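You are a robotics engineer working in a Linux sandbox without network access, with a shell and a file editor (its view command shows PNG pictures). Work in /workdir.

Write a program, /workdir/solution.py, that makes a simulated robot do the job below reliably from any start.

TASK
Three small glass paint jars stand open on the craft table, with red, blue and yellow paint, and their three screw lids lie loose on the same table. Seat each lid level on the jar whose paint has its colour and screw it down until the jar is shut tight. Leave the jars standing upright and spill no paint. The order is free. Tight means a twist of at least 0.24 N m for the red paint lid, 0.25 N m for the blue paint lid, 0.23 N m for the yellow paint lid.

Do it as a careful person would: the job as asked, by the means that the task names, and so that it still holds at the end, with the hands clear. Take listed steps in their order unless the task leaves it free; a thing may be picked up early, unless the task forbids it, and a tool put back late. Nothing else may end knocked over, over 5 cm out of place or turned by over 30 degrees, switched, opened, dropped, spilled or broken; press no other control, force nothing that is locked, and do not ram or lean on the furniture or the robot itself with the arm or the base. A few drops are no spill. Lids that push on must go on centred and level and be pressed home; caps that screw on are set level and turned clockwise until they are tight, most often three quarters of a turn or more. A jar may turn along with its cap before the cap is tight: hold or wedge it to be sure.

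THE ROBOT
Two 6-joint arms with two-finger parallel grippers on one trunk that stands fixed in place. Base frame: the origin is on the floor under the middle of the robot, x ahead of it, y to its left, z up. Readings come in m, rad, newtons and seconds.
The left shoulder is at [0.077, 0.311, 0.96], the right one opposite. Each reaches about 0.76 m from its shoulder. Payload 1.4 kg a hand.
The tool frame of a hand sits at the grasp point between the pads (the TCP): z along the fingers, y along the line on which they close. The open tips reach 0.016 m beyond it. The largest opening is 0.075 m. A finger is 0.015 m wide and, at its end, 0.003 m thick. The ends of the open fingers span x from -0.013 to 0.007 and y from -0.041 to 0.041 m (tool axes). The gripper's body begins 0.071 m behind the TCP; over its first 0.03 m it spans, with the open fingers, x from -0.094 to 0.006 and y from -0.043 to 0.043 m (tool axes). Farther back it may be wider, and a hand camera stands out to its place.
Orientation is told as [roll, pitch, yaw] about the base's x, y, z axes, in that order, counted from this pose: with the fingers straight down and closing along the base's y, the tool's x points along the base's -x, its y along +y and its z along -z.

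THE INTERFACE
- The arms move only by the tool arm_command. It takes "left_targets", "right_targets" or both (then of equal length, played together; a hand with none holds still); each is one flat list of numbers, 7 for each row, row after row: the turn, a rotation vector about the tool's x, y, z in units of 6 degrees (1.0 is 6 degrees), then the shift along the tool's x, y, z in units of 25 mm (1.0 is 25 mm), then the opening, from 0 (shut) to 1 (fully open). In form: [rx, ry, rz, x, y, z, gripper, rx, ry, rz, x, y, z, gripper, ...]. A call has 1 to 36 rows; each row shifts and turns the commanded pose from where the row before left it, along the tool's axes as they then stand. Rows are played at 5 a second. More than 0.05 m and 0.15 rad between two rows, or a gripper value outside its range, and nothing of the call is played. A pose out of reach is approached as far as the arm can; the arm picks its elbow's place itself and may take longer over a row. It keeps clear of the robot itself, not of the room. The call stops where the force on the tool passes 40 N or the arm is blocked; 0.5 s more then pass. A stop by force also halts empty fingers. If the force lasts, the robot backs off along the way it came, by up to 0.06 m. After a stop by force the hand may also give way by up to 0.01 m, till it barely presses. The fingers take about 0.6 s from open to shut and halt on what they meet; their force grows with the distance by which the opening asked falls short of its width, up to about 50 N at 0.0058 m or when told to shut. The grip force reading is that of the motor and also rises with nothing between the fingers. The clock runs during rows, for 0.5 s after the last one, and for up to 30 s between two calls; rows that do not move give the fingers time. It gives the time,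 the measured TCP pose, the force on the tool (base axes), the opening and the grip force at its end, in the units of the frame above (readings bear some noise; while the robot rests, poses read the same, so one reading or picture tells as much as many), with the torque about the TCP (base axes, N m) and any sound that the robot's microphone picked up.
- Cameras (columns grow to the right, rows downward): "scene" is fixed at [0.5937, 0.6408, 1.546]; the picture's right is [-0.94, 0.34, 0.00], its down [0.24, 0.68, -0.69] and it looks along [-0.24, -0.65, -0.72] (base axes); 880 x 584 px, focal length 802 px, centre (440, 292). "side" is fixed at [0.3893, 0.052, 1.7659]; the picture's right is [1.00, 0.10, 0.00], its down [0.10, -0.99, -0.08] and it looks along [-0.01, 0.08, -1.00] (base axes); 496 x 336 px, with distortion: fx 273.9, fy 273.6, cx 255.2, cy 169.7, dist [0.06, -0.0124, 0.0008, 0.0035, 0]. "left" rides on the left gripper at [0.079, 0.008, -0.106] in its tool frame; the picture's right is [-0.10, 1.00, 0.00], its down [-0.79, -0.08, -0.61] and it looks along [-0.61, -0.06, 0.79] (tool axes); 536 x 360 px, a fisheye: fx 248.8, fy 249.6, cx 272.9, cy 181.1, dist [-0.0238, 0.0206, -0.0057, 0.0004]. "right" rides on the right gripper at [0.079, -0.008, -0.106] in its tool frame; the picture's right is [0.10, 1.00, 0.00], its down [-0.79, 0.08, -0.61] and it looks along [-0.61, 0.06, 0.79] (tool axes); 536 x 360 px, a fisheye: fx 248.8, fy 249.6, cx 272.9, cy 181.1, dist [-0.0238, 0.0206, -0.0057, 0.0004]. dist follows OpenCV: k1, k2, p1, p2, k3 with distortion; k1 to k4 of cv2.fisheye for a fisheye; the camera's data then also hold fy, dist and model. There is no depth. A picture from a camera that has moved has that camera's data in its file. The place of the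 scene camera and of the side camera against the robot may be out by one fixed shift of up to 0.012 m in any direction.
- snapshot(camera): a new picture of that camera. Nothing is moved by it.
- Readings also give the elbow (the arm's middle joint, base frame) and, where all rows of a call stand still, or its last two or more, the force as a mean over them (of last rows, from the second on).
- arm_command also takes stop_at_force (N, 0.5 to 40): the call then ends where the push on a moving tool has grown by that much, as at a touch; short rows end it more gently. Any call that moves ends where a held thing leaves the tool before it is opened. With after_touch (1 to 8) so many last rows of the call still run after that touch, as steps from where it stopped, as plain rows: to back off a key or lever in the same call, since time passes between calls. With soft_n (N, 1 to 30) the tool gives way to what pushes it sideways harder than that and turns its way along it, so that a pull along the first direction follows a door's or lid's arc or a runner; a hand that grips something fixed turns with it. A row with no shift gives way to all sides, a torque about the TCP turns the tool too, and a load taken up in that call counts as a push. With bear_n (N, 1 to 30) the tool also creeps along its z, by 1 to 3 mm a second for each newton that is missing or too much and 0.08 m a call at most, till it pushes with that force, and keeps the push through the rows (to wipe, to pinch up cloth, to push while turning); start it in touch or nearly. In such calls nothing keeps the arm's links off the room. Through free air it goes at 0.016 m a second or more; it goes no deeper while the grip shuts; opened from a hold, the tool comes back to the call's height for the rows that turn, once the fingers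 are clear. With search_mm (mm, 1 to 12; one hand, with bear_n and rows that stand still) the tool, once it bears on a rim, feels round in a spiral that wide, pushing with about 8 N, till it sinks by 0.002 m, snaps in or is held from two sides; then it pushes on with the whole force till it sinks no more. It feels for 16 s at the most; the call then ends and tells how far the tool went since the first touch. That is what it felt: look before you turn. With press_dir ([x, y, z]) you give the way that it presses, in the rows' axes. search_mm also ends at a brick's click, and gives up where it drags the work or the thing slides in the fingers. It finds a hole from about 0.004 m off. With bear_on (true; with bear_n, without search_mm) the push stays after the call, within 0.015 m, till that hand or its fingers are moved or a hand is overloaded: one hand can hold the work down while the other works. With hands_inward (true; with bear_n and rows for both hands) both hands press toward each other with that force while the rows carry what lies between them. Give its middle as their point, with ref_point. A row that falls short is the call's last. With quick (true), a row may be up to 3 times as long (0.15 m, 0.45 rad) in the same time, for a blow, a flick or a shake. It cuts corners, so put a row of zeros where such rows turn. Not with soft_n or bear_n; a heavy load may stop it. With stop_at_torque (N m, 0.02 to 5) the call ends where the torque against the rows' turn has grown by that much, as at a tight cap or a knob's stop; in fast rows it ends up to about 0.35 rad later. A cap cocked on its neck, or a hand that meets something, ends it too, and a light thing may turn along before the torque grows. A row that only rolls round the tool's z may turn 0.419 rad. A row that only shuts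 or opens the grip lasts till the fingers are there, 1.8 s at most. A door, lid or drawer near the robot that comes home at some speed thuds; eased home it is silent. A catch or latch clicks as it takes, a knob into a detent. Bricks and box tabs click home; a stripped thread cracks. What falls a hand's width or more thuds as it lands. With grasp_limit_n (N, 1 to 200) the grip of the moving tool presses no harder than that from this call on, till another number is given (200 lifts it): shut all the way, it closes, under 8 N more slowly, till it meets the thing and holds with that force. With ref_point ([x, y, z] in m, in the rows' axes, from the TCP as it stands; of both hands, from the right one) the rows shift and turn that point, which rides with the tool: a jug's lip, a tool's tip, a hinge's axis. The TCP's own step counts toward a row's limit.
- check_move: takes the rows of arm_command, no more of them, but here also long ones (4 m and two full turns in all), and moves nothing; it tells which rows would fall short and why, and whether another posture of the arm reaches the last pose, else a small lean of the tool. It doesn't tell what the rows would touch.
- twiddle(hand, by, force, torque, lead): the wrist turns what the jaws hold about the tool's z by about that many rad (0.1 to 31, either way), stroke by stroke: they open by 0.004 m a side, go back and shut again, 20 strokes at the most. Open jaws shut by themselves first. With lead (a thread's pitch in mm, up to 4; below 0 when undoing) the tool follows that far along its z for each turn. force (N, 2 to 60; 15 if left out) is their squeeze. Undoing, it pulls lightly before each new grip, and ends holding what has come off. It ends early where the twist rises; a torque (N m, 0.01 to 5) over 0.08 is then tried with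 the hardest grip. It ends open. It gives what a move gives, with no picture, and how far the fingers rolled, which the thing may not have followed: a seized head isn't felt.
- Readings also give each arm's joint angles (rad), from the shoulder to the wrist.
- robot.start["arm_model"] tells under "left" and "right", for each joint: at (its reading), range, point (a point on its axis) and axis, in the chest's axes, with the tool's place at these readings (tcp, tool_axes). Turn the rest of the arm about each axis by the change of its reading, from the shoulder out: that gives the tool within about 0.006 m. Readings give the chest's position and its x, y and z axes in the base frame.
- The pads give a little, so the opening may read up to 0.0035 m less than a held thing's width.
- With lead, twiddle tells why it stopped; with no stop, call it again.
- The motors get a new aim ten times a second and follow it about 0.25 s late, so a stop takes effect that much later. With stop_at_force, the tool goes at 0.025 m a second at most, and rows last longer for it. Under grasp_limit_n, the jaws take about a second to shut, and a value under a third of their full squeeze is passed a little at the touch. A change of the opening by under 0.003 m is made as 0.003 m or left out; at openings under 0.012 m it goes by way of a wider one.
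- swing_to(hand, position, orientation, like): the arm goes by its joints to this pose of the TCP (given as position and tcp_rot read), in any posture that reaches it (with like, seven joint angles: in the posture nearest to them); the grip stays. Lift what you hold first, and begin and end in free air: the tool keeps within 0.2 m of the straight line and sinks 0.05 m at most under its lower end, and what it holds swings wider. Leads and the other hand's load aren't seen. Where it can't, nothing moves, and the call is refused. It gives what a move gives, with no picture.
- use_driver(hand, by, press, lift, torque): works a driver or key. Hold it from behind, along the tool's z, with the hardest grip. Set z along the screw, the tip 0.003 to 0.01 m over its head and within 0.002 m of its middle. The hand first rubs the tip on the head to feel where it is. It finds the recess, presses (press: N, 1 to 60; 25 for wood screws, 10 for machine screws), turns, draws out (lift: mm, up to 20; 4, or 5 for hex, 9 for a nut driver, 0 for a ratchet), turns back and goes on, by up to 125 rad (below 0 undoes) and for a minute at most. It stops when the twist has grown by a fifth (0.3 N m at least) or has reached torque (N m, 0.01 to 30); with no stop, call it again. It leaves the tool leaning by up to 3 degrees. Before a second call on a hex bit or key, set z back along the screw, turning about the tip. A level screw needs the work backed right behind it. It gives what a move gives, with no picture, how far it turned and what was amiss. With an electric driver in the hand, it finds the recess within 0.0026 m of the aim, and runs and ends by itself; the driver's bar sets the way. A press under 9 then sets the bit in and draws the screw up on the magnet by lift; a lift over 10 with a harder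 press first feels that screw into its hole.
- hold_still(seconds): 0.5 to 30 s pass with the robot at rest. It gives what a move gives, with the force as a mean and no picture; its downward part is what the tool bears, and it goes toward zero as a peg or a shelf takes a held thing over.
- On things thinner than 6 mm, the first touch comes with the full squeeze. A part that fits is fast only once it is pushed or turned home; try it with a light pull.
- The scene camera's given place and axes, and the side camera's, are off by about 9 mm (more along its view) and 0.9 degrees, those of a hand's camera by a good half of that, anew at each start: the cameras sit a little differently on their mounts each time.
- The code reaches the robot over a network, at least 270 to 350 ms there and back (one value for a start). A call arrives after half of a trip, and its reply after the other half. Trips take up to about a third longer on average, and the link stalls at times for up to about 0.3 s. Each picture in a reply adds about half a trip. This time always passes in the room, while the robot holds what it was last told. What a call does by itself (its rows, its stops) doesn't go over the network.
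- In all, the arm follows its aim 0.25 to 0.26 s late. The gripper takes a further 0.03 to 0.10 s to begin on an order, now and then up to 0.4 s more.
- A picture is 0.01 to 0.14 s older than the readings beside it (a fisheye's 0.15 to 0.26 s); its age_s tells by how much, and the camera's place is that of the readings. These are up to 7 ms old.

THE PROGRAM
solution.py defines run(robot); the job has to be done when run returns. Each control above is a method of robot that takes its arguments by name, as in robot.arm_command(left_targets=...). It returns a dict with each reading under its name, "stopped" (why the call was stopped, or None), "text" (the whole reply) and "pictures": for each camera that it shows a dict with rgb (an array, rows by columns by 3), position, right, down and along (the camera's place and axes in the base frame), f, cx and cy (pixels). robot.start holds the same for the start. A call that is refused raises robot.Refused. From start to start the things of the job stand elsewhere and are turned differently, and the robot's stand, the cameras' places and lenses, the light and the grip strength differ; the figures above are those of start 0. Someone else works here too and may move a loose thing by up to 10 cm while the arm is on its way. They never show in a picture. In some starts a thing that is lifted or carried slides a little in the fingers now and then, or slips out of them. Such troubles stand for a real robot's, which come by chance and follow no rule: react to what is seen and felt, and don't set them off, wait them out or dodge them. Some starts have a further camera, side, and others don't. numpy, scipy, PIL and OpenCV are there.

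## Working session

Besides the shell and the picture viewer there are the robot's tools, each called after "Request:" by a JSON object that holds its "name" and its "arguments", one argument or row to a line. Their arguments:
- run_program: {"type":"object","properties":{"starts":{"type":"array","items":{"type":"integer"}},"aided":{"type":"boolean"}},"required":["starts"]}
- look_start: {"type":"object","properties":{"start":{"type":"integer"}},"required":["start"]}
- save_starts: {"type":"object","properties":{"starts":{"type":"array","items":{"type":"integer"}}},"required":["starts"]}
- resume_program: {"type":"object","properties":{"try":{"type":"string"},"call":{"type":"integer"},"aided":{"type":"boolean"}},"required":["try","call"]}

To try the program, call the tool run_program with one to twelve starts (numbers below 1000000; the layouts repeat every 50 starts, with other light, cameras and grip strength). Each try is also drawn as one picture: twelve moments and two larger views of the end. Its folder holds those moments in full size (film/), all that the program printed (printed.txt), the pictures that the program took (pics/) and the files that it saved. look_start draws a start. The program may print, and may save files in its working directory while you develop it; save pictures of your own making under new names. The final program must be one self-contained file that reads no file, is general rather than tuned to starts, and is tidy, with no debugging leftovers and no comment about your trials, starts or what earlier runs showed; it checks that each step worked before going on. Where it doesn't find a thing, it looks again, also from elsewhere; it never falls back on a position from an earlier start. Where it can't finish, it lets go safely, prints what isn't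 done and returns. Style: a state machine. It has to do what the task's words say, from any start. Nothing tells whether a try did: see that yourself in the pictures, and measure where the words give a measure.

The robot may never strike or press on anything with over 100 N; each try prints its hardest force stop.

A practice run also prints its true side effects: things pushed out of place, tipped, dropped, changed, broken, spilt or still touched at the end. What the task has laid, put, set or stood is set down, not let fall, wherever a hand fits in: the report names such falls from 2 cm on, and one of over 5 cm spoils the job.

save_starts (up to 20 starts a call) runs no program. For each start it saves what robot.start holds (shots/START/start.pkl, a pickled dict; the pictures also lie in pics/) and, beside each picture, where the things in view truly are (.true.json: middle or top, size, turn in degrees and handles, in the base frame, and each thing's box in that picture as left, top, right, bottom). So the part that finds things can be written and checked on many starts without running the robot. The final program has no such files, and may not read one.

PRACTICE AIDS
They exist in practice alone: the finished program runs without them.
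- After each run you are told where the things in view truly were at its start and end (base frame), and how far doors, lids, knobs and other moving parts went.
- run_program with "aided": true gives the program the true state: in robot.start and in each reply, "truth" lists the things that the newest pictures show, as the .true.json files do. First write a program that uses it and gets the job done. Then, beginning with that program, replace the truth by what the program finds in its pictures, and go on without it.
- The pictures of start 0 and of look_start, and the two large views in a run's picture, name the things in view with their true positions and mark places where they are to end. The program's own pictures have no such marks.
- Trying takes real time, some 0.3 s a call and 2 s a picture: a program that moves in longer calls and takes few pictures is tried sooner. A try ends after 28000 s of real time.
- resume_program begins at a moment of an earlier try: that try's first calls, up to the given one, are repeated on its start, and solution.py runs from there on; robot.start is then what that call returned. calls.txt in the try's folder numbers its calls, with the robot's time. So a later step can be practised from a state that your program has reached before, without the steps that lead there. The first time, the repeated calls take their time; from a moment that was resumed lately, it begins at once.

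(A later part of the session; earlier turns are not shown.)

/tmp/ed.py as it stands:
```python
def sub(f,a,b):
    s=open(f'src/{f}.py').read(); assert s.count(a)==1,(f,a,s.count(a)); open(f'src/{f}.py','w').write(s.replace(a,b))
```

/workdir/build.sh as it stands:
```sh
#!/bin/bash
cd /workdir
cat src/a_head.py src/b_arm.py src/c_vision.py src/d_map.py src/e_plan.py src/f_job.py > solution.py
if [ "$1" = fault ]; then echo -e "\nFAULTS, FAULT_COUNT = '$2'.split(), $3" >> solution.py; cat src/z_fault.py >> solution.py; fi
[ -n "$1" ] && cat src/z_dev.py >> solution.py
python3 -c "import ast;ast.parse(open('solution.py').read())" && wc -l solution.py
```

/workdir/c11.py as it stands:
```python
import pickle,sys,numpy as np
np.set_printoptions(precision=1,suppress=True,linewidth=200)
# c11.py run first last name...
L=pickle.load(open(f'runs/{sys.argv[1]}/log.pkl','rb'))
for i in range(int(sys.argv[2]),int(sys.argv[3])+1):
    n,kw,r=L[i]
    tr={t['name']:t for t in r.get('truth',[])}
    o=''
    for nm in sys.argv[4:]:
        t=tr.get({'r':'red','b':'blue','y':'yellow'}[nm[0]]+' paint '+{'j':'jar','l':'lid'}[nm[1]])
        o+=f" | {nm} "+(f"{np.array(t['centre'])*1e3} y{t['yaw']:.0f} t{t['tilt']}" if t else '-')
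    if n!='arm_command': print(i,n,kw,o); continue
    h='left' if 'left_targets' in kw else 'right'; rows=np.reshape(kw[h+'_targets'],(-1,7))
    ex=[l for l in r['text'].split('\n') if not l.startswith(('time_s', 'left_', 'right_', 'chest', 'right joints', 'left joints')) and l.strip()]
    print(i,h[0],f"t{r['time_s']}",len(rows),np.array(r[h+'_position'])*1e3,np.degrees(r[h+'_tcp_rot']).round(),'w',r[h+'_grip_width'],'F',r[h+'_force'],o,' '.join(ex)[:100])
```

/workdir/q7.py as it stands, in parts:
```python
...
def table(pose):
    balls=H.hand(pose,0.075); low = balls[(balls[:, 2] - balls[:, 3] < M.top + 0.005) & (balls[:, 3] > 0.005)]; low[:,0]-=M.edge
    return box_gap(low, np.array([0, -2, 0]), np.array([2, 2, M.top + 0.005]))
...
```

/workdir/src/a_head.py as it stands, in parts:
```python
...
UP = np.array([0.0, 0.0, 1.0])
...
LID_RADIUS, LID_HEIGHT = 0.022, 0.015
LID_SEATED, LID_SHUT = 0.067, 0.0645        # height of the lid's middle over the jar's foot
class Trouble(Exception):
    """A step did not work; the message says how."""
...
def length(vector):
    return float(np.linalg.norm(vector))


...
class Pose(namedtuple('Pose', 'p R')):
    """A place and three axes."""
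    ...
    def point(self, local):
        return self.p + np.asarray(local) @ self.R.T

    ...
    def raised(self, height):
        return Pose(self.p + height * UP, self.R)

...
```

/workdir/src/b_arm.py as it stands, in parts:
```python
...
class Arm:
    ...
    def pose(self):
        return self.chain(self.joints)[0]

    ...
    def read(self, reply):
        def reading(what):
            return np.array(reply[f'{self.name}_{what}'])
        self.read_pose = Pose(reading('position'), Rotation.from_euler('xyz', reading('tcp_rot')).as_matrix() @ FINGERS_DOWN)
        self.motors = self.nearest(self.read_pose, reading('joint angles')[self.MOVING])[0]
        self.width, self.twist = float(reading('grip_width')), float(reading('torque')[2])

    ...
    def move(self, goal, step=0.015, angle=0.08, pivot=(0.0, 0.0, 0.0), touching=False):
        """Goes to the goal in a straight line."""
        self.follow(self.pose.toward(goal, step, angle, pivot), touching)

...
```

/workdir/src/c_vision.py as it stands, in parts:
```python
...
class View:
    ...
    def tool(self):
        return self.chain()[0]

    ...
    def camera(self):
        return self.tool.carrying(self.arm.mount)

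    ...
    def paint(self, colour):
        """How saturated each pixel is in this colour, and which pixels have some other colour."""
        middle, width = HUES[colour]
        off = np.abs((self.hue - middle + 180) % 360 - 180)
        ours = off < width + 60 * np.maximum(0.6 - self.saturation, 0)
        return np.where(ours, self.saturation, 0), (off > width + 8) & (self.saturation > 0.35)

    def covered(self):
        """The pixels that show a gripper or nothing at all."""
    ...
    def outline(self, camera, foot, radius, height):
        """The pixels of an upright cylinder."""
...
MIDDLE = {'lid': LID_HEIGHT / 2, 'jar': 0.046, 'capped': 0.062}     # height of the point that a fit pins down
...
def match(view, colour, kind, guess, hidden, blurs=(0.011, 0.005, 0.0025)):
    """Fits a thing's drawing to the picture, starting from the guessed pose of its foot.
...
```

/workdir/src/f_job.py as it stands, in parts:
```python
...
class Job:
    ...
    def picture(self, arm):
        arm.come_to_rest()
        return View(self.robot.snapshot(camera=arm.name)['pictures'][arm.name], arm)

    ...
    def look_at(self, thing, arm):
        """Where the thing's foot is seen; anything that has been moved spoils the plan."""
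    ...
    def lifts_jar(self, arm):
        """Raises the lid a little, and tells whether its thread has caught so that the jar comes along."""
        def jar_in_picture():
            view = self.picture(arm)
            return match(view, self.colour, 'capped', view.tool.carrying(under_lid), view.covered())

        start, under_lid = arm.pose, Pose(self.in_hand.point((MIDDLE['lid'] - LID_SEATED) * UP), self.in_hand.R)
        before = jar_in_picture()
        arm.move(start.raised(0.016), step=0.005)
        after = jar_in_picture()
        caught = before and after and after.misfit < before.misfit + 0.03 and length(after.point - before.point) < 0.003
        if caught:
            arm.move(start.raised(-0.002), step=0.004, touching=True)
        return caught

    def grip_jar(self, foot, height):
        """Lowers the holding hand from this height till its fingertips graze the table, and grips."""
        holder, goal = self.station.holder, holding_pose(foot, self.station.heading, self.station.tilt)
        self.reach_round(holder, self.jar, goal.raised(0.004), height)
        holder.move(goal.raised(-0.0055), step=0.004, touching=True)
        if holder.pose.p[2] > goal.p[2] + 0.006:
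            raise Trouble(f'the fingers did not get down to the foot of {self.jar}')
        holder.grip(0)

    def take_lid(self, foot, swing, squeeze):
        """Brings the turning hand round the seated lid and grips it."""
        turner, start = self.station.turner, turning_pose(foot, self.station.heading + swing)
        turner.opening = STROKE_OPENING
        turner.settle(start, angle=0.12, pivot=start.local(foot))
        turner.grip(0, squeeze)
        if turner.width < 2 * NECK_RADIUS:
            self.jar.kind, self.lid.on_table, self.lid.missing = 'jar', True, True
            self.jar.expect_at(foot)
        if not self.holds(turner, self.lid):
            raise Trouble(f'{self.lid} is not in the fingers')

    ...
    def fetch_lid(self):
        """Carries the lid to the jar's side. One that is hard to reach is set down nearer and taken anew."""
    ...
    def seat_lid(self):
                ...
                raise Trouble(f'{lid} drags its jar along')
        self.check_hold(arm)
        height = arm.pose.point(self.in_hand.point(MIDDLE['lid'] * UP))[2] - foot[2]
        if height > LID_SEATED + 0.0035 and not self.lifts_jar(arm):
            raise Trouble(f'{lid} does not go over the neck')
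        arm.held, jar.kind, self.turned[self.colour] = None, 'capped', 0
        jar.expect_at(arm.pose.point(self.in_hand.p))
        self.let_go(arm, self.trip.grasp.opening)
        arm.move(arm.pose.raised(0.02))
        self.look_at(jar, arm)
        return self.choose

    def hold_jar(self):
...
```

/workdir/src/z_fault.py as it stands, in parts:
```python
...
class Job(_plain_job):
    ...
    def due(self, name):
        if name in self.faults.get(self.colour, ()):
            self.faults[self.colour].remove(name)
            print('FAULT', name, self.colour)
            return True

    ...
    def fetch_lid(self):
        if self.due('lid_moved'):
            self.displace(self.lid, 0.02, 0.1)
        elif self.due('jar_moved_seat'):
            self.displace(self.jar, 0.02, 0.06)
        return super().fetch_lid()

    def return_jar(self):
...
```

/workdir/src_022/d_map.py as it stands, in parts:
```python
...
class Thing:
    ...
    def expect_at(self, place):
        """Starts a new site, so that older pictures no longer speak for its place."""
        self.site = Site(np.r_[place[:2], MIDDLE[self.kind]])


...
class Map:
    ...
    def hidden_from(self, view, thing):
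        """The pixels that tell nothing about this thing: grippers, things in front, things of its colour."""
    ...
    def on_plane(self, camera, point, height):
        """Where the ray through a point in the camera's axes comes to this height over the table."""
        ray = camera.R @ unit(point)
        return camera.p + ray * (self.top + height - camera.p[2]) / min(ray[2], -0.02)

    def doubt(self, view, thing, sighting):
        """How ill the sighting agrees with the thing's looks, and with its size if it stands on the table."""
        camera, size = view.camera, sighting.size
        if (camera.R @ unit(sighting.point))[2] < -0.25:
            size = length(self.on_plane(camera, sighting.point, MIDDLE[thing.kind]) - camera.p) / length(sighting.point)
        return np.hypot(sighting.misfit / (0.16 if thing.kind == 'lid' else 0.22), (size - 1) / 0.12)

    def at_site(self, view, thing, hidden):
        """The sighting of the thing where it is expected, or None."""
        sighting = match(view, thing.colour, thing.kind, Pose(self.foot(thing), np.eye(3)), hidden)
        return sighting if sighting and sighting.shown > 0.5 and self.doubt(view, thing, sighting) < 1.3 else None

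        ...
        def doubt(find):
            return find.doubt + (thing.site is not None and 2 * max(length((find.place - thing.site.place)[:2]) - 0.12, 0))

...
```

```bash
cd /workdir && sed -n '1,/#6[0-9]\]/p' runs/027_start11/dev.txt | cut -c1-200; python3 c11.py 027_start11 33 44 yj yl | cut -c1-220
```

```text
FAULTS {'yellow': ['lid_drop_low', 'jar_moved'], 'blue': ['hold_short', 'lid_moved'], 'red': ['jar_moved_hold', 'lid_slide']}
[0s #0] survey None
[48s #27] bring_jar yellow
FAULT jar_moved yellow
   believed the yellow jar [-57.4 -70.9]
[48s #27] fetch_lid yellow
   look#31 r top 760.1 edge 376 | yl [15.9 12.8 -0.2] m0.06 v1.0 s0.99 | yj  | Tjar [ 483. -199.  794.] y-10.0 t0 | Tlid [ 560. -210.  767.] y-90.0 t0
   look#34 r top 759.9 edge 376 | yl [16.6 13.9 -0.5] m0.10 v1.0 s1.01 | yj  | Tjar [ 483. -199.  794.] y-10.0 t0 | Tlid [ 560. -210.  767.] y-90.0 t0
[81s #41] seat_lid yellow
FAULT lid_drop_low yellow
seat_lid: the yellow lid is not in the fingers
[89s #46] recover yellow
[91s #48] search yellow
   look#51 r top 758.8 edge 376 | yl [16.2  9.2 -1.5] m0.04 v0.9 s1.01 | yj  | Tjar [ 483. -200.  794.] y-12.0 t0 | Tlid [ 479. -282.  767.] y-97.0 t0
[97s #51] fetch_lid yellow
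   look#54 r top 758.9 edge 376 | yl [17.8  9.6 -1.1] m0.03 v0.6 s1.02 | yj [14.5  8.9 -1.2] m0.11 v1.0 s0.99 | Tjar [ 483. -200.  794.] y-12.0 t0 | Tlid [ 479. -282.  767.] y-97.0 t0
fetch_lid: the yellow jar is no longer where it was
[102s #54] recover yellow
[105s #56] bring_jar yellow
[105s #56] move_jar yellow
   look#59 r top 758.5 edge 376 | yl [19.5 12.8 -1.4] m0.05 v1.0 s0.98 | yj [14.5 12.  -1. ] m0.15 v1.0 s1.00 | Tjar [ 483. -200.  794.] y-12.0 t0 | Tlid [ 479. -282.  767.] y-97.0 t0
   look#70 r top 758.3 edge 376 | yl [19.3 13.5 -1.5] m0.05 v1.0 s0.97 | yj [13.9 10.2 -1.4] m0.15 v1.0 s1.01 | Tjar [ 426. -190.  794.] y-9.0 t0 | Tlid [ 479. -282.  767.] y-97.0 t0
[128s #70] fetch_lid yellow
   look#73 r top 758.3 edge 376 | yl [18.6 11.2 -1.7] m0.05 v1.0 s0.99 | yj [14.   8.6 -2. ] m0.10 v1.0 s1.02 | Tjar [ 426. -190.  794.] y-9.0 t0 | Tlid [ 479. -282.  767.] y-97.0 t0
   look#76 r top 758.2 edge 376 | yl [18.7 11.6 -1.8] m0.05 v1.0 s0.99 | yj [14.4  9.  -1.7] m0.09 v1.0 s1.00 | Tjar [ 426. -190.  794.] y-9.0 t0 | Tlid [ 479. -282.  767.] y-97.0 t0
[147s #82] seat_lid yellow
   look#86 r top 757.7 edge 376 | yj [13.7 10.3 -2.1] m0.10 v1.0 s1.00 | Tjar [ 426. -190.  794.] y-9.0 t0 | Tlid [ 416. -194.  875.] y-83.0 t22
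   look#97 r top 757.5 edge 376 | yc [13.8 11.1 -2.3] m0.06 v1.0 s1.02 | Tjar [ 427. -190.  794.] y-9.0 t0 | Tlid [ 427. -190.  827.] y-84.0 t0
[168s #97] hold_jar yellow
   look#102 l top 759.0 edge 376 | yc [12.3 13.1 -0.6] m0.11 v0.8 s1.00 | Tjar [ 427. -190.  794.] y-9.0 t0 | Tlid [ 427. -190.  827.] y-84.0 t0
[192s #107] screw_lid yellow
   look#110 r top 758.5 edge 376 | yc [12.6 13.6 -1.7] m0.06 v1.0 s1.01 | Tjar [ 427. -189.  794.] y-9.0 t0 | Tlid [ 427. -189.  827.] y-84.0 t0
   stroke#117 turned 52 [0.09, 0.12] False (-135.0, 0, 0.827) (-9.0, 0)
   stroke#122 turned 104 [0.09, 0.11] False (173.0, 1, 0.826) (-9.0, 1)
   stroke#127 turned 156 [0.12, 0.04] False (122.0, 1, 0.826) (-9.0, 1)
   stroke#132 turned 208 [0.13, 0.11] False (70.0, 1, 0.825) (-9.0, 1)
   stroke#137 turned 260 [0.1, 0.34] False (20.0, 1, 0.825) (-9.0, 1)
   stroke#142 turned 272 [0.37, 0.5] True (12.0, 1, 0.824) (-10.0, 1)
   stroke#147 turned 284 [0.47, 0.61] True (5.0, 1, 0.824) (-10.0, 1)
[268s #147] release_jar yellow
   look#153 l top 759.3 edge 376 | yc [11.3 14.6 -1.4] m0.11 v0.9 s0.96 | Tjar [ 428. -191.  794.] y-10.0 t0 | Tlid [ 428. -191.  824.] y5.0 t0
[279s #153] return_jar yellow
[279s #153] move_jar yellow
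   look#157 r top 759.0 edge 373 | yc [11.4 14.2 -1.2] m0.05 v1.0 s1.00 | Tjar [ 428. -191.  794.] y-10.0 t0 | Tlid [ 428. -191.  824.] y5.0 t0
   look#168 r top 758.9 edge 373 | yc [12.  14.9 -1. ] m0.06 v1.0 s1.00 | Tjar [ 485. -205.  794.] y-14.0 t0 | Tlid [ 485. -205.  824.] y1.0 t0
[309s #168] bring_jar blue
[309s #168] move_jar blue
   look#171 r top 759.0 edge 373 | bl  | bj [ 4.2 22.9 -0.7] m0.09 v1.0 s0.98 | Tjar [606. -13. 794.] y26.0 t0 | Tlid [510.  20. 767.] y-90.0 t0
   look#185 r top 758.3 edge 373 | bl [ 2.6 19.2 -0.9] m0.06 v1.0 s1.01 | bj [-0.2 16.  -0.9] m0.09 v1.0 s1.01 | Tjar [424.  76. 794.] y43.0 t0 | Tlid [510.  20. 767.] y-90.0 t0
[341s #185] fetch_lid blue
FAULT lid_moved blue
   believed the blue lid [-12.1 -49.2]
   look#189 l top 758.1 edge 373 | bl [ 3.8 17.9 -1.4] m0.05 v1.0 s1.01 | bj  | Tjar [424.  76. 794.] y43.0 t0 | Tlid [510.  20. 767.] y-90.0 t0
fetch_lid: the blue lid is no longer where it was
[354s #189] recover blue
[357s #191] fetch_lid blue
   look#194 l top 757.7 edge 373 | bl [ 3.6 16.  -1.7] m0.04 v1.0 s1.02 | bj  | Tjar [424.  76. 794.] y43.0 t0 | Tlid [510.  20. 767.] y-90.0 t0
   look#197 l top 757.5 edge 373 | bl [ 3.  14.3 -1.2] m0.03 v0.9 s1.01 | bj [ 0.8 11.2 -1.7] m0.07 v1.0 s1.02 | Tjar [424.  76. 794.] y43.0 t0 | Tlid [510.  20. 767.] y-90.0 t0
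[377s #203] seat_lid blue
   look#207 l top 757.3 edge 373 | bj [ 1.8 12.8 -2.1] m0.14 v1.0 s0.98 | Tjar [424.  76. 794.] y43.0 t0 | Tlid [411.  82. 875.] y-62.0 t23
   look#218 l top 757.3 edge 373 | bc [ 3.5 10.  -2.4] m0.05 v1.0 s1.01 | Tjar [425.  75. 794.] y43.0 t0 | Tlid [425.  75. 827.] y-60.0 t0
[400s #218] hold_jar blue
   look#223 r top 757.1 edge 373 | bc [ 2.4 11.  -3.1] m0.13 v0.9 s1.00 | Tjar [425.  75. 794.] y43.0 t0 | Tlid [425.  75. 827.] y-60.0 t0
FAULT hold_short blue
[430s #232] screw_lid blue
   look#235 l top 757.7 edge 373 | bc [ 1.9 10.6 -2.4] m0.06 v1.0 s1.03 | Tjar [426.  76. 794.] y41.0 t0 | Tlid [427.  76. 827.] y-62.0 t0
   stroke#242 turned 52 [0.07, 0.05] False (-114.0, 0, 0.827) (41.0, 0)
   stroke#247 turned 104 [0.07, 0.12] False (-165.0, 1, 0.826) (41.0, 1)
   stroke#252 turned 156 [0.06, 0.12] False (143.0, 1, 0.825) (41.0, 1)
   stroke#257 turned 208 [0.11, 0.09] False (92.0, 1, 0.825) (41.0, 1)
   stroke#262 turned 260 [0.11, 0.37] False (42.0, 0, 0.824) (40.0, 0)
   stroke#267 turned 272 [0.37, 0.56] True (34.0, 0, 0.824) (40.0, 0)
   stroke#271 turned 278 [0.53] True (33.0, 0, 0.824) (40.0, 0)
[505s #271] release_jar blue
   look#277 r top 757.5 edge 373 | bc [ 1.2 12.2 -4.3] m0.08 v0.8 s0.95 | Tjar [429.  73. 794.] y40.0 t0 | Tlid [429.  73. 824.] y33.0 t0
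[517s #277] return_jar blue
[517s #277] move_jar blue
   look#281 l top 757.0 edge 374 | bc [-1.2 13.8 -3.2] m0.04 v1.0 s0.99 | Tjar [429.  73. 794.] y40.0 t0 | Tlid [429.  73. 824.] y33.0 t0
   look#293 l top 757.0 edge 374 | bc [ 0.5 22.7 -3.1] m0.04 v1.0 s0.98 | Tjar [598. -14. 794.] y42.0 t0 | Tlid [598. -14. 824.] y35.0 t0
[551s #293] bring_jar red
[551s #293] move_jar red
   look#296 l top 756.9 edge 374 | rl [-2.7 16.8 -2.8] m0.05 v1.0 s1.00 | rj [ 0.6 17.3 -3.1] m0.08 v1.0 s1.02 | Tjar [523.  99. 794.] y135.0 t0 | Tlid [520. 170. 767.] y-90.0 t0
   look#308 l top 757.0 edge 374 | rl [-2.9 14.8 -2.6] m0.06 v1.0 s0.98 | rj [-0.2 11.3 -2.7] m0.11 v1.0 s1.01 | Tjar [421. 112. 794.] y131.0 t0 | Tlid [520. 170. 767.] y-90.0 t0
[576s #308] fetch_lid red
   look#311 l top 756.9 edge 374 | rl [-3.  17.2 -3.1] m0.05 v1.0 s1.00 | rj [ 0.3 13.  -3.5] m0.12 v1.0 s1.02 | Tjar [421. 112. 794.] y131.0 t0 | Tlid [520. 170. 767.] y-90.0 t0
   look#314 l top 756.7 edge 374 | rl [-3.1 16.8 -3.2] m0.05 v1.0 s0.99 | rj [ 0.3 12.6 -3.5] m0.25 v1.0 s1.01 | Tjar [421. 112. 794.] y131.0 t0 | Tlid [520. 170. 767.] y-90.0 t0
[596s #320] seat_lid red
FAULT lid_slide red
   look#324 l top 756.8 edge 374 | rj [-0.7 11.5 -3.2] m0.09 v1.0 s1.01 | Tjar [421. 112. 794.] y131.0 t0 | Tlid [418. 115. 875.] y-103.0 t22
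   lifts_jar True
   look#341 l top 756.8 edge 374 | rc [ 1.  11.4 -3.1] m0.06 v1.0 s1.01 | Tjar [428. 109. 794.] y122.0 t0 | Tlid [428. 109. 827.] y-102.0 t0
[625s #341] hold_jar red
FAULT jar_moved_hold red
   believed the red jar [-22.3  16.3]
   look#345 r top 756.7 edge 373 | rc [-10.9   9.8  -3.7] m0.13 v0.8 s0.93 | Tjar [428. 109. 794.] y122.0 t0 | Tlid [428. 109. 827.] y-102.0 t0
hold_jar: the red jar is no longer where it was
[638s #345] recover red
[643s #347] hold_jar red
   look#350 r top 756.7 edge 373 | rc [-1.  10.5 -3.5] m0.14 v0.8 s0.93 | Tjar [428. 109. 794.] y122.0 t0 | Tlid [428. 109. 827.] y-102.0 t0
[656s #354] screw_lid red
   look#357 l top 756.9 edge 373 | rc [ 0.1 11.3 -3.4] m0.05 v1.0 s1.01 | Tjar [428. 109. 794.] y122.0 t0 | Tlid [428. 109. 827.] y-102.0 t0
   stroke#364 turned 52 [0.06, 0.09] False (-153.0, 0, 0.827) (122.0, 0)
   stroke#369 turned 104 [0.07, 0.05] False (155.0, 1, 0.826) (122.0, 1)
   stroke#374 turned 156 [0.12, 0.05] False (104.0, 1, 0.825) (122.0, 1)
   stroke#379 turned 208 [0.09, 0.09] False (53.0, 1, 0.825) (122.0, 1)
   stroke#384 turned 260 [0.08, 0.29] False (3.0, 0, 0.824) (121.0, 0)
   stroke#389 turned 272 [0.36, 0.48] True (-5.0, 1, 0.824) (121.0, 1)
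   stroke#394 turned 284 [0.46, 0.54] True (-14.0, 1, 0.824) (121.0, 1)
[731s #394] release_jar red
   look#400 r top 756.6 edge 373 | rc [-0.6 12.5 -5. ] m0.09 v0.8 s0.95 | Tjar [432. 106. 794.] y121.0 t0 | Tlid [432. 106. 824.] y-13.0 t0
[743s #400] return_jar red
[743s #400] move_jar red
   look#404 l top 756.9 edge 374 | rc [ 1.3 13.7 -2.3] m0.05 v1.0 s1.00 | Tjar [432. 106. 794.] y121.0 t0 | Tlid [432. 106. 824.] y-13.0 t0
   look#415 l top 756.9 edge 374 | rc [ 0.9 17.2 -3.6] m0.04 v1.0 s1.01 | Tjar [514. 109. 794.] y126.0 t0 | Tlid [514. 109. 824.] y-8.0 t0
[775s #415] finish red
Done: the yellow jar is shut tight.
Done: the blue jar is shut tight.
Done: the red jar is shut tight.
right [ 2.3 -0.9 -0.2 -4.1  0.9 -2.8  0.1  0.1  0.3] [-2.7  3.5  3.5]
left [-2.4 -0.5  0.1  1.  -0.7  1.6  0.1  0.   0.6] [-3.2  0.6 -0.1]
troubles {'yellow': 2, 'blue': 1, 'red': 1} cpu 45
33 hold_still {'seconds': 0.5}  | yj [ 483. -199.  794.] y-10 t0 | yl [ 560. -210.  767.] y-90 t0
34 snapshot {'camera': 'right'}  | yj [ 483. -199.  794.] y-10 t0 | yl [ 560. -210.  767.] y-90 t0
35 r t71.9 1 [ 557.  -212.3  796.8] [  1. -17.  -9.] w 0.0644 F [-1.4, -0.3, 2.9]  | yj [ 483. -199.  794.] y-10 t0 | yl [ 560. -210.  767.] y-90 t0 
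36 r t73.0 1 [ 555.7 -211.2  796.7] [  1. -17.  -8.] w 0.0644 F [-0.5, -0.2, 0.7]  | yj [ 483. -199.  794.] y-10 t0 | yl [ 560. -210.  767.] y-90 t0 
37 r t74.5 3 [ 553.  -209.8  773.6] [  1. -17.  -8.] w 0.0644 F [-0.4, -0.8, 1.4]  | yj [ 483. -199.  794.] y-10 t0 | yl [ 560. -210.  767.] y-90 t0 
38 r t76.3 1 [ 552.3 -210.1  772.2] [  1. -17.  -8.] w 0.0426 F [-0.5, -0.1, 1.7]  | yj [ 483. -199.  794.] y-10 t0 | yl [ 560. -210.  768.] y-90 t0 
39 r t77.6 2 [ 551.8 -210.2  778.2] [  0. -16.  -8.] w 0.0426 F [4.9, 0.8, -3.3]  | yj [ 483. -199.  794.] y-10 t0 | yl [ 559. -210.  773.] y-90 t0 
40 r t79.9 7 [ 491.  -268.8  780.1] [  1. -17. -15.] w 0.0426 F [9.1, 0.5, -2.4]  | yj [ 471. -203.  798.] y-13 t19 | yl [ 498. -269.  776.] y-96 t1 
41 r t81.4 3 [ 472.5 -281.6  778.5] [  0. -16. -16.] w 0.0426 F [3.6, 0.7, -0.5]  | yj [ 483. -200.  794.] y-12 t0 | yl [ 480. -282.  775.] y-97 t0 
42 r t82.9 1 [ 471.7 -281.4  778.5] [  0. -16. -16.] w 0.0507 F [4.2, 0.8, -1.3]  | yj [ 483. -200.  794.] y-12 t0 | yl [ 479. -282.  767.] y-97 t0 
43 r t84.0 1 [ 471.5 -281.1  791.1] [  1. -17. -16.] w 0.0507 F [1.5, 0.3, -2.3]  | yj [ 483. -200.  794.] y-12 t0 | yl [ 479. -282.  767.] y-97 t0 
44 r t85.5 1 [ 469.8 -282.5  790.8] [  0. -17. -16.] w 0.0 F [3.0, 0.5, -1.6]  | yj [ 483. -200.  794.] y-12 t0 | yl [ 479. -282.  767.] y-97 t0 
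```

```bash
cd /workdir && python3 ev.py $(for r in runs/0{1[4-9],2[0-5]}_*; do [ -f $r/log.pkl ] && basename $r; done) > /tmp/ev.txt; grep -c == /tmp/ev.txt; grep -B30 JUMP /tmp/ev.txt | grep "==\|JUMP" | grep -B1 JUMP | grep -v "^--" | cut -c1-140 | head -50; grep -l "no longer where" runs/02[0-6]*/dev.txt
```

```text
1
runs/021_start30/dev.txt
runs/022_start13/dev.txt
runs/022_start15/dev.txt
runs/022_start16/dev.txt
runs/023_start23/dev.txt
runs/024_start39/dev.txtTraceback (most recent call last):
  File "/workdir/ev.py", line 31, in <module>
    print('==',run); print('\n'.join('  '+e for e in events(run)[:25]))
                                                     ~~~~~~^^^^^
  File "/workdir/ev.py", line 8, in events
    for i,(n,kw,r) in enumerate(L):
          ^^^^^^^^
ValueError: not enough values to unpack (expected 3, got 2)
```

```bash
cd /workdir && python3 ev.py $(for r in runs/0{1[8-9],2[0-5]}_*; do [ -f $r/log.pkl ] && basename $r; done) > /tmp/ev.txt; grep -c == /tmp/ev.txt; grep "==\|JUMP" /tmp/ev.txt | grep -B1 JUMP | grep -v "^--" | cut -c1-140 | head -50; grep -B2 "no longer where" runs/02[0-6]*/dev.txt | cut -c1-230
```

```text
63
== 018_start104
  #7-7 JUMP googly eye [10.  9.  0.] to [ 756. -281.  762.]
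  #7-8 JUMP googly eye [-10.  -9.   0.] to [ 746. -290.  762.]
  #8-8 JUMP googly eye [10.  9.  0.] to [ 756. -281.  762.]
== 021_start30
  #149-150 JUMP blue paint jar [-1.  8.  0.] to [377. 210. 799.]
  #150-151 JUMP blue paint jar [-3. 11. -5.] to [374. 221. 794.]
== 021_start8
  #20-20 JUMP googly eye [10.  9.  0.] to [ 806. -281.  762.]
  #20-21 JUMP googly eye [-10.  -9.   0.] to [ 796. -290.  762.]
  #21-21 JUMP googly eye [10.  9.  0.] to [ 806. -281.  762.]
  #21-22 JUMP googly eye [-10.  -9.   0.] to [ 796. -290.  762.]
  #22-22 JUMP googly eye [10.  9.  0.] to [ 806. -281.  762.]
  #22-23 JUMP googly eye [-10.  -9.   0.] to [ 796. -290.  762.]
  #23-23 JUMP googly eye [10.  9.  0.] to [ 806. -281.  762.]
  #23-24 JUMP googly eye [-10.  -9.   0.] to [ 796. -290.  762.]
  #24-24 JUMP googly eye [10.  9.  0.] to [ 806. -281.  762.]
  #24-25 JUMP googly eye [-10.  -9.   0.] to [ 796. -290.  762.]
  #25-25 JUMP googly eye [10.  9.  0.] to [ 806. -281.  762.]
  #25-26 JUMP googly eye [-10.  -9.   0.] to [ 796. -290.  762.]
  #26-26 JUMP googly eye [10.  9.  0.] to [ 806. -281.  762.]
  #26-27 JUMP googly eye [-10.  -9.   0.] to [ 796. -290.  762.]
  #27-27 JUMP googly eye [10.  9.  0.] to [ 806. -281.  762.]
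  #27-28 JUMP googly eye [-10.  -9.   0.] to [ 796. -290.  762.]
  #28-28 JUMP googly eye [10.  9.  0.] to [ 806. -281.  762.]
  #28-29 JUMP googly eye [-10.  -9.   0.] to [ 796. -290.  762.]
  #29-29 JUMP googly eye [10.  9.  0.] to [ 806. -281.  762.]
  #29-30 JUMP googly eye [-10.  -9.   0.] to [ 796. -290.  762.]
  #30-30 JUMP googly eye [10.  9.  0.] to [ 806. -281.  762.]
  #30-31 JUMP googly eye [-10.  -9.   0.] to [ 796. -290.  762.]
  #31-31 JUMP googly eye [10.  9.  0.] to [ 806. -281.  762.]
  #31-32 JUMP googly eye [-10.  -9.   0.] to [ 796. -290.  762.]
== 021_start9
  #4-4 JUMP googly eye [10.  9.  0.] to [ 806. -281.  762.]
  #4-5 JUMP googly eye [-10.  -9.   0.] to [ 796. -290.  762.]
  #5-5 JUMP googly eye [10.  9.  0.] to [ 806. -281.  762.]
  #5-6 JUMP googly eye [-10.  -9.   0.] to [ 796. -290.  762.]
  #6-6 JUMP googly eye [10.  9.  0.] to [ 806. -281.  762.]
  #6-7 JUMP googly eye [-10.  -9.   0.] to [ 796. -290.  762.]
  #7-7 JUMP googly eye [10.  9.  0.] to [ 806. -281.  762.]
  #7-8 JUMP googly eye [-10.  -9.   0.] to [ 796. -290.  762.]
  #8-8 JUMP googly eye [10.  9.  0.] to [ 806. -281.  762.]
  #8-9 JUMP googly eye [-10.  -9.   0.] to [ 796. -290.  762.]
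  #9-9 JUMP googly eye [10.  9.  0.] to [ 806. -281.  762.]
  #9-20 JUMP googly eye [-10.  -9.   0.] to [ 796. -290.  762.]
  #20-20 JUMP googly eye [10.  9.  0.] to [ 806. -281.  762.]
  #20-21 JUMP googly eye [-10.  -9.   0.] to [ 796. -290.  762.]
  #21-21 JUMP googly eye [10.  9.  0.] to [ 806. -281.  762.]
  #21-22 JUMP googly eye [-10.  -9.   0.] to [ 796. -290.  762.]
  #22-22 JUMP googly eye [10.  9.  0.] to [ 806. -281.  762.]
runs/021_start30/dev.txt-   look#125 l top 755.3 edge 319 | bl [ 1.1 -2.5 -4.4] m0.05 v0.9 s1.02 | bj [ 0.2 -2.5 -4.2] m0.10 v1.0 s1.02 | Tjar [449. -56. 794.] y90.0 t0 | Tlid [460.  20. 767.] y-90.0 t0
runs/021_start30/dev.txt-   look#139 l top 755.2 edge 319 | bl [ 6.1 -0.9 -4.6] m0.07 v1.0 s1.01 | bj [ 8.9 -2.9 -4.6] m0.17 v0.9 s0.96 | Tjar [378. 206. 799.] y118.0 t30 | Tlid [370. 255. 767.] y-70.0 t0
runs/021_start30/dev.txt:move_jar: the blue lid is no longer where it was
--
runs/021_start30/dev.txt-[302s #150] seat_lid blue
runs/021_start30/dev.txt-   look#153 l top 755.7 edge 319 | bj [ 4.4 -3.7 -4.3] m0.12 v1.0 s1.02 | Tjar [374. 221. 794.] y110.0 t0 | Tlid [370. 207. 878.] y-2.0 t23
runs/021_start30/dev.txt:seat_lid: the blue jar is no longer where it was
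--
runs/022_start13/dev.txt-   look#215 l top 757.1 edge 307 | bc [-21.9   6.1  -2.6] m0.05 v1.0 s1.00 | Tjar [380. 172. 794.] y159.0 t0 | Tlid [380. 172. 824.] y15.0 t0
runs/022_start13/dev.txt-   look#227 l top 757.0 edge 307 | bc [ 9.7 -1.  -2.9] m0.05 v1.0 s0.96 | Tjar [573. -28. 794.] y148.0 t0 | Tlid [573. -28. 824.] y4.0 t0
runs/022_start13/dev.txt:move_jar: the blue jar is no longer where it was
--
runs/022_start13/dev.txt-[448s #229] move_jar red
runs/022_start13/dev.txt-   look#231 l top 757.4 edge 306 | rl [-23.5  10.4  -3. ] m0.02 v0.8 s1.01 | rj [-23.6  13.2  -4.9] m0.12 v1.0 s0.99 | Tjar [551. 154. 794.] y-93.0 t0 | Tlid [470. 170. 767.] y-90.0 t0
runs/022_start13/dev.txt:move_jar: the blue jar is no longer where it was
--
runs/022_start15/dev.txt-[457s #245] move_jar red
runs/022_start15/dev.txt-   look#247 l top 757.5 edge 377 | rl [-3.  28.  -2.1] m0.05 v1.0 s0.99 | rj [ 1.  24.5 -1.8] m0.10 v1.0 s1.00 | Tjar [462.  94. 794.] y-14.0 t0 | Tlid [520. 170. 767.] y-90.0 t0
runs/022_start15/dev.txt:move_jar: the blue jar is no longer where it was
--
runs/022_start16/dev.txt-   look#211 l top 758.5 edge 260 | bc [ -2.6 -12.9  -0.9] m0.05 v1.0 s0.99 | Tjar [330. 186. 794.] y-136.0 t0 | Tlid [330. 186. 824.] y15.0 t0
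runs/022_start16/dev.txt-   look#222 l top 758.3 edge 260 | bc [-34.9  -3.   -1.7] m0.05 v1.0 s0.96 | Tjar [494.  12. 794.] y-147.0 t0 | Tlid [494.  12. 824.] y4.0 t0
runs/022_start16/dev.txt:move_jar: the yellow jar is no longer where it was
--
runs/022_start16/dev.txt-[444s #224] move_jar red
runs/022_start16/dev.txt-   look#226 l top 758.6 edge 260 | rl [ 11.8 -25.6  -1.4] m0.04 v1.0 s1.02 | rj [ 15.  -28.4  -1.4] m0.11 v1.0 s1.00 | Tjar [513. 186. 794.] y-179.0 t0 | Tlid [420. 170. 767.] y-90.0 t0
runs/022_start16/dev.txt:move_jar: the yellow jar is no longer where it was
--
runs/022_start16/dev.txt-[452s #228] move_jar red
runs/022_start16/dev.txt-   look#230 l top 758.4 edge 261 | rl  | rj [ -0.9 -24.8  -1.6] m0.11 v1.0 s1.04 | Tjar [513. 186. 794.] y-179.0 t0 | Tlid [420. 170. 767.] y-90.0 t0
runs/022_start16/dev.txt:move_jar: the red jar is no longer where it was
--
runs/023_start23/dev.txt-[437s #230] move_jar red
runs/023_start23/dev.txt-   look#232 l top 760.4 edge 374 | rl  | rj [-6.4 29.7  0.1] m0.09 v1.0 s1.01 | Tjar [623. 175. 794.] y162.0 t0 | Tlid [520. 170. 767.] y-90.0 t0
runs/023_start23/dev.txt:move_jar: the red jar is no longer where it was
--
runs/024_start39/dev.txt-[65s #33] fetch_lid yellow
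runs/024_start39/dev.txt-   look#35 r top 760.8 edge 356 | yl [  4.9 -16.9   0.8] m0.03 v1.0 s1.03 | yj  | Tjar [ 426. -146.  794.] y66.0 t0 | Tlid [ 560. -210.  767.] y-90.0 t0
runs/024_start39/dev.txt:fetch_lid: the yellow lid is no longer where it was
--
runs/024_start39/dev.txt-[74s #37] fetch_lid yellow
runs/024_start39/dev.txt-   look#39 r top 760.6 edge 357 | yl [-11.8  -9.9   0.8] m0.05 v1.0 s1.04 | yj  | Tjar [ 426. -146.  794.] y66.0 t0 | Tlid [ 560. -210.  767.] y-90.0 t0
runs/024_start39/dev.txt:fetch_lid: the yellow lid is no longer where it was
```

```bash
cd /workdir && cp -r src src_028 && cat /tmp/ed.py && cat > /tmp/e1.py <<'E'
import sys; sys.path.insert(0,'/tmp')
from ed import sub
f='/workdir/src/f_job.py'; d='/workdir/src/d_map.py'
s=open(f).read()
a=s.index("        def jar_in_picture():"); b=s.index("        if caught:")
s=s[:a]+'''        start, before = arm.pose, self.picture(arm)
        arm.move(start.raised(0.016), step=0.005)
        after, lid = self.picture(arm), before.tool.point(self.in_hand.p)
        jar = before.outline(before.camera, lid + (MIDDLE['lid'] - LID_SEATED) * UP, 0.032, 0.05)
        jar &= ~before.outline(before.camera, lid, 0.024, LID_HEIGHT) & ~before.covered()
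        first, second = (view.paint(self.colour)[0][jar] for view in (before, after))
        caught = np.abs(first - second).sum() < 0.07 * (first + second).sum()
'''+s[b:]
open(f,'w').write(s)
sub(f,'''    def grip_jar(self, foot, height):''','''    def check_cap(self, arm):
        """Makes sure that the jar does not look more like an open one than like a capped one."""
        view, foot, doubts = self.picture(arm), Pose(self.map.foot(self.jar), np.eye(3)), {}
        for kind in ('jar', 'capped'):
            sighting = match(view, self.colour, kind, foot, self.map.hidden_from(view, self.jar))
            doubts[kind] = self.map.doubt(view, kind, sighting) if sighting else np.inf
        if doubts['jar'] < min(doubts['capped'], 1):
            self.lose_lid()

    def lose_lid(self):
        self.jar.kind, self.lid.on_table, self.lid.missing = 'jar', True, True
        self.jar.expect_at(self.map.foot(self.jar))
        raise Trouble(f'{self.lid} is not on its jar')

    def grip_jar(self, foot, height):''')
sub(f,'''            self.jar.kind, self.lid.on_table, self.lid.missing = 'jar', True, True
            self.jar.expect_at(foot)
''','''            self.lose_lid()
''')
sub(f,'''        arm.move(arm.pose.raised(0.02))
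        self.look_at(jar, arm)
''','''        arm.move(arm.pose.raised(0.02))
        self.check_cap(arm)
        self.look_at(jar, arm)
''')
s=open(d).read()
s=s.replace("self.doubt(view, thing, sighting)","self.doubt(view, thing.kind, sighting)")
open(d,'w').write(s)
sub(d,'''    def doubt(self, view, thing, sighting):
        """How ill the sighting agrees with the thing's looks, and with its size if it stands on the table."""''','''    def doubt(self, view, kind, sighting):
        """How ill the sighting agrees with the looks of this kind of thing, and with its size if it is on the table."""''')
sub(d,"size = length(self.on_plane(camera, sighting.point, MIDDLE[thing.kind]) - camera.p)","size = length(self.on_plane(camera, sighting.point, MIDDLE[kind]) - camera.p)")
sub(d,"(0.16 if thing.kind == 'lid' else 0.22)","(0.16 if kind == 'lid' else 0.22)")
z='/workdir/src/z_fault.py'
sub(z,'''        return super().fetch_lid()
''','''        if self.due('relay'):
            self.plan.hook_heading = lambda *a: None
            try:
                return super().fetch_lid()
            finally:
                del self.plan.hook_heading
        return super().fetch_lid()
''')
E
python3 /tmp/e1.py && diff src_028/f_job.py src/f_job.py | head -90; ./build.sh fault "seat_aside seat_far relay" 2
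```

```text
def sub(f,a,b):
    s=open(f'src/{f}.py').read(); assert s.count(a)==1,(f,a,s.count(a)); open(f'src/{f}.py','w').write(s.replace(a,b))
1666 solution.pyTraceback (most recent call last):
  File "/tmp/e1.py", line 15, in <module>
    sub(f,'''    def grip_jar(self, foot, height):''','''    def check_cap(self, arm):
    ~~~^^^^^^^^^^^^^^^^^^^^^^^^^^^^^^^^^^^^^^^^^^^^^^^^^^^^^^^^^^^^^^^^^^^^^^^^^^^^^^^
            """Makes sure that the jar does not look more like an open one than like a capped one."""
            ^^^^^^^^^^^^^^^^^^^^^^^^^^^^^^^^^^^^^^^^^^^^^^^^^^^^^^^^^^^^^^^^^^^^^^^^^^^^^^^^^^^^^^^^^
    ...<11 lines>...
    
    
        def grip_jar(self, foot, height):''')
        ^^^^^^^^^^^^^^^^^^^^^^^^^^^^^^^^^^^^^
  File "/tmp/ed.py", line 2, in sub
    s=open(f'src/{f}.py').read(); assert s.count(a)==1,(f,a,s.count(a)); open(f'src/{f}.py','w').write(s.replace(a,b))
      ~~~~^^^^^^^^^^^^^^^
FileNotFoundError: [Errno 2] No such file or directory: 'src//workdir/src/f_job.py.py'
```

Request:
{"name": "run_program", "arguments": {
  "starts": [4,6,3,20,27,33],
  "aided": true
}}

```text
start 4: the program ran to its end; ended at 839 s after 459 calls; force stops 0; side effects: none; picture: runs/029_start4/film.png
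truly, at the start (base frame, m): red paint jar middle [0.498, 0.172, 0.794], turned 124.0 degrees; blue paint jar middle [0.484, -0.123, 0.794], turned 47.0 degrees; yellow paint jar middle [0.319, -0.113, 0.794], turned 55.0 degrees; yellow paint lid middle [0.46, -0.21, 0.767], turned -90.0 degrees; blue paint lid middle [0.41, 0.02, 0.767], turned -90.0 degrees; red paint lid middle [0.42, 0.17, 0.767], turned -90.0 degrees; small paper ring middle [0.691, -0.067, 0.781], its own corners [[0.697, -0.095, 0.762], [0.684, -0.093, 0.76], [0.689, -0.039, 0.76], [0.702, -0.04, 0.762]], 34% lying open
truly, at the end (base frame, m): red paint jar middle [0.499, 0.172, 0.794], turned 124.0 degrees; blue paint jar middle [0.485, -0.117, 0.794], turned 44.0 degrees; yellow paint jar middle [0.32, -0.114, 0.794], turned 59.0 degrees; yellow paint lid middle [0.32, -0.114, 0.824], turned 99.0 degrees; red paint lid middle [0.499, 0.172, 0.824], turned 14.0 degrees; paper beak middle [0.585, -0.465, 0.761], its own corners [[0.574, -0.451, 0.761], [0.581, -0.482, 0.761], [0.596, -0.479, 0.761], [0.589, -0.448, 0.761]], 100% lying open; blue paint lid middle [0.485, -0.117, 0.824], turned -60.0 degrees; paper tail middle [0.59, -0.55, 0.761], its own corners [[0.581, -0.521, 0.761], [0.577, -0.569, 0.762], [0.583, -0.572, 0.762], [0.618, -0.538, 0.761]], 100% lying open
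truly, parts that move: stapler top turns from -9 (shut) to -140 (open) degrees: -8.9 at the start, -8.9 to -8.9 on the way, -8.9 at the end; staple magazine turns from -7 (shut) to 2 (open) degrees: -6.6 at the start, -6.6 to -6.6 on the way, -6.6 at the end
tight 3 troubles {'blue': 1, 'red': 2}

start 6: the program ran to its end; ended at 995 s after 543 calls; force stops 0; side effects: none; picture: runs/029_start6/film.png
truly, at the start (base frame, m): red paint jar middle [0.52, 0.217, 0.794], turned 82.0 degrees; blue paint jar middle [0.485, -0.051, 0.794], turned 57.0 degrees; yellow paint jar middle [0.319, -0.07, 0.794], turned 165.0 degrees; red paint lid middle [0.42, 0.22, 0.767], turned -90.0 degrees; blue paint lid middle [0.41, 0.07, 0.767], turned -90.0 degrees; yellow paint lid middle [0.46, -0.16, 0.767], turned -90.0 degrees
truly, at the end (base frame, m): red paint jar middle [0.506, 0.223, 0.794], turned 94.0 degrees; blue paint jar middle [0.486, -0.04, 0.794], turned 70.0 degrees; yellow paint jar middle [0.321, -0.075, 0.794], turned 177.0 degrees; red paint lid middle [0.506, 0.223, 0.824], turned 34.0 degrees; yellow paint lid middle [0.321, -0.075, 0.824], turned 67.0 degrees; paper beak middle [0.585, -0.415, 0.761], its own corners [[0.574, -0.401, 0.761], [0.581, -0.432, 0.761], [0.596, -0.429, 0.761], [0.589, -0.398, 0.761]], 100% lying open; paper tail middle [0.59, -0.5, 0.761], its own corners [[0.581, -0.471, 0.761], [0.577, -0.519, 0.762], [0.583, -0.522, 0.762], [0.618, -0.488, 0.761]], 100% lying open
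truly, parts that move: stapler top turns from -9 (shut) to -140 (open) degrees: -8.9 at the start, -8.9 to -8.9 on the way, -8.9 at the end; staple magazine turns from -7 (shut) to 2 (open) degrees: -6.6 at the start, -6.6 to -6.6 on the way, -6.6 at the end
tight 3 troubles {'yellow': 1, 'blue': 2, 'red': 3}

start 3: the program ran to its end; ended at 826 s after 439 calls; force stops 0; side effects: none; picture: runs/029_start3/film.png
truly, at the start (base frame, m): red paint jar middle [0.56, 0.225, 0.794], turned 104.0 degrees; blue paint jar middle [0.498, -0.046, 0.794], turned -77.0 degrees; yellow paint jar middle [0.379, -0.113, 0.794], turned 113.0 degrees; blue paint lid middle [0.46, 0.02, 0.767], turned -90.0 degrees; yellow paint lid middle [0.51, -0.21, 0.767], turned -90.0 degrees; red paint lid middle [0.47, 0.17, 0.767], turned -90.0 degrees
truly, at the end (base frame, m): red paint jar middle [0.563, 0.224, 0.794], turned 96.0 degrees; blue paint jar middle [0.501, -0.036, 0.794], turned -57.0 degrees; yellow paint jar middle [0.379, -0.119, 0.794], turned 115.0 degrees; yellow paint lid middle [0.379, -0.119, 0.824], turned 82.0 degrees; red paint lid middle [0.563, 0.224, 0.824], turned 8.0 degrees
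truly, parts that move: stapler top turns from -9 (shut) to -140 (open) degrees: -8.9 at the start, -8.9 to -8.9 on the way, -8.9 at the end; staple magazine turns from -7 (shut) to 2 (open) degrees: -6.6 at the start, -6.6 to -6.6 on the way, -6.6 at the end
tight 3 troubles {'yellow': 1, 'blue': 1}

start 20: the program ran to its end; ended at 933 s after 509 calls; force stops 0; side effects: none; picture: runs/029_start20/film.png
truly, at the start (base frame, m): red paint jar middle [0.496, 0.041, 0.794], turned 36.0 degrees; blue paint jar middle [0.503, -0.162, 0.794], turned 73.0 degrees; yellow paint jar middle [0.416, -0.198, 0.794], turned -139.0 degrees; yellow paint lid middle [0.51, -0.26, 0.767], turned -90.0 degrees; blue paint lid middle [0.46, -0.03, 0.767], turned -90.0 degrees; red paint lid middle [0.47, 0.12, 0.767], turned -90.0 degrees
truly, at the end (base frame, m): red paint jar middle [0.485, 0.042, 0.794], turned 30.0 degrees; blue paint jar middle [0.504, -0.16, 0.794], turned 71.0 degrees; yellow paint jar middle [0.382, -0.207, 0.794], turned -138.0 degrees; yellow paint lid middle [0.382, -0.207, 0.824], turned 91.0 degrees; blue paint lid middle [0.504, -0.16, 0.824], turned -26.0 degrees
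truly, parts that move: stapler top turns from -9 (shut) to -140 (open) degrees: -8.9 at the start, -8.9 to -8.9 on the way, -8.9 at the end
tight 3 troubles {'yellow': 2, 'blue': 2, 'red': 1}

start 27: the program ran to its end; ended at 798 s after 434 calls; force stops 0; side effects: none; picture: runs/029_start27/film.png
truly, at the start (base frame, m): red paint jar middle [0.561, 0.161, 0.794], turned 123.0 degrees; blue paint jar middle [0.476, -0.169, 0.794], turned 175.0 degrees; yellow paint jar middle [0.413, -0.252, 0.794], turned -72.0 degrees; blue paint lid middle [0.46, -0.03, 0.767], turned -90.0 degrees; yellow paint lid middle [0.51, -0.26, 0.767], turned -90.0 degrees; red paint lid middle [0.47, 0.12, 0.767], turned -90.0 degrees
truly, at the end (base frame, m): red paint jar middle [0.567, 0.17, 0.794], turned 125.0 degrees; blue paint jar middle [0.474, -0.169, 0.794], turned 175.0 degrees; yellow paint jar middle [0.415, -0.252, 0.794], turned -72.0 degrees; yellow paint lid middle [0.415, -0.252, 0.824], turned -12.0 degrees; blue paint lid middle [0.474, -0.169, 0.824], turned -11.0 degrees; red paint lid middle [0.567, 0.17, 0.824], turned 26.0 degrees
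truly, parts that move: stapler top turns from -9 (shut) to -140 (open) degrees: -8.9 at the start, -8.9 to -8.9 on the way, -8.9 at the end; staple magazine turns from -7 (shut) to 2 (open) degrees: -6.6 at the start, -6.6 to -6.6 on the way, -6.6 at the end; pupil of eye two turns from 0 (shut) to 360 (open) degrees: 0 at the start, 0 to 0 on the way, 0 at the end
tight 3 troubles {'yellow': 1, 'red': 1}

start 33: the program ran to its end; ended at 983 s after 540 calls; force stops 0; side effects: none; picture: runs/029_start33/film.png
truly, at the start (base frame, m): red paint jar middle [0.468, 0.146, 0.794], turned 66.0 degrees; blue paint jar middle [0.552, 0.054, 0.794], turned -22.0 degrees; yellow paint jar middle [0.401, -0.031, 0.794], turned -99.0 degrees; red paint lid middle [0.47, 0.22, 0.767], turned -90.0 degrees; blue paint lid middle [0.46, 0.07, 0.767], turned -90.0 degrees; yellow paint lid middle [0.51, -0.16, 0.767], turned -90.0 degrees
truly, at the end (base frame, m): red paint jar middle [0.47, 0.147, 0.794], turned 63.0 degrees; blue paint jar middle [0.555, 0.056, 0.794], turned -19.0 degrees; yellow paint jar middle [0.401, -0.031, 0.794], turned -103.0 degrees; red paint lid middle [0.47, 0.147, 0.824], turned 19.0 degrees; paper beak middle [0.635, -0.415, 0.761], its own corners [[0.624, -0.401, 0.761], [0.631, -0.432, 0.761], [0.646, -0.429, 0.761], [0.639, -0.398, 0.761]], 100% lying open
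truly, parts that move: stapler top turns from -9 (shut) to -140 (open) degrees: -8.9 at the start, -8.9 to -8.9 on the way, -8.9 at the end; staple magazine turns from -7 (shut) to 2 (open) degrees: -6.6 at the start, -6.6 to -6.6 on the way, -6.6 at the end
tight 3 troubles {'yellow': 2, 'blue': 1, 'red': 2}
```

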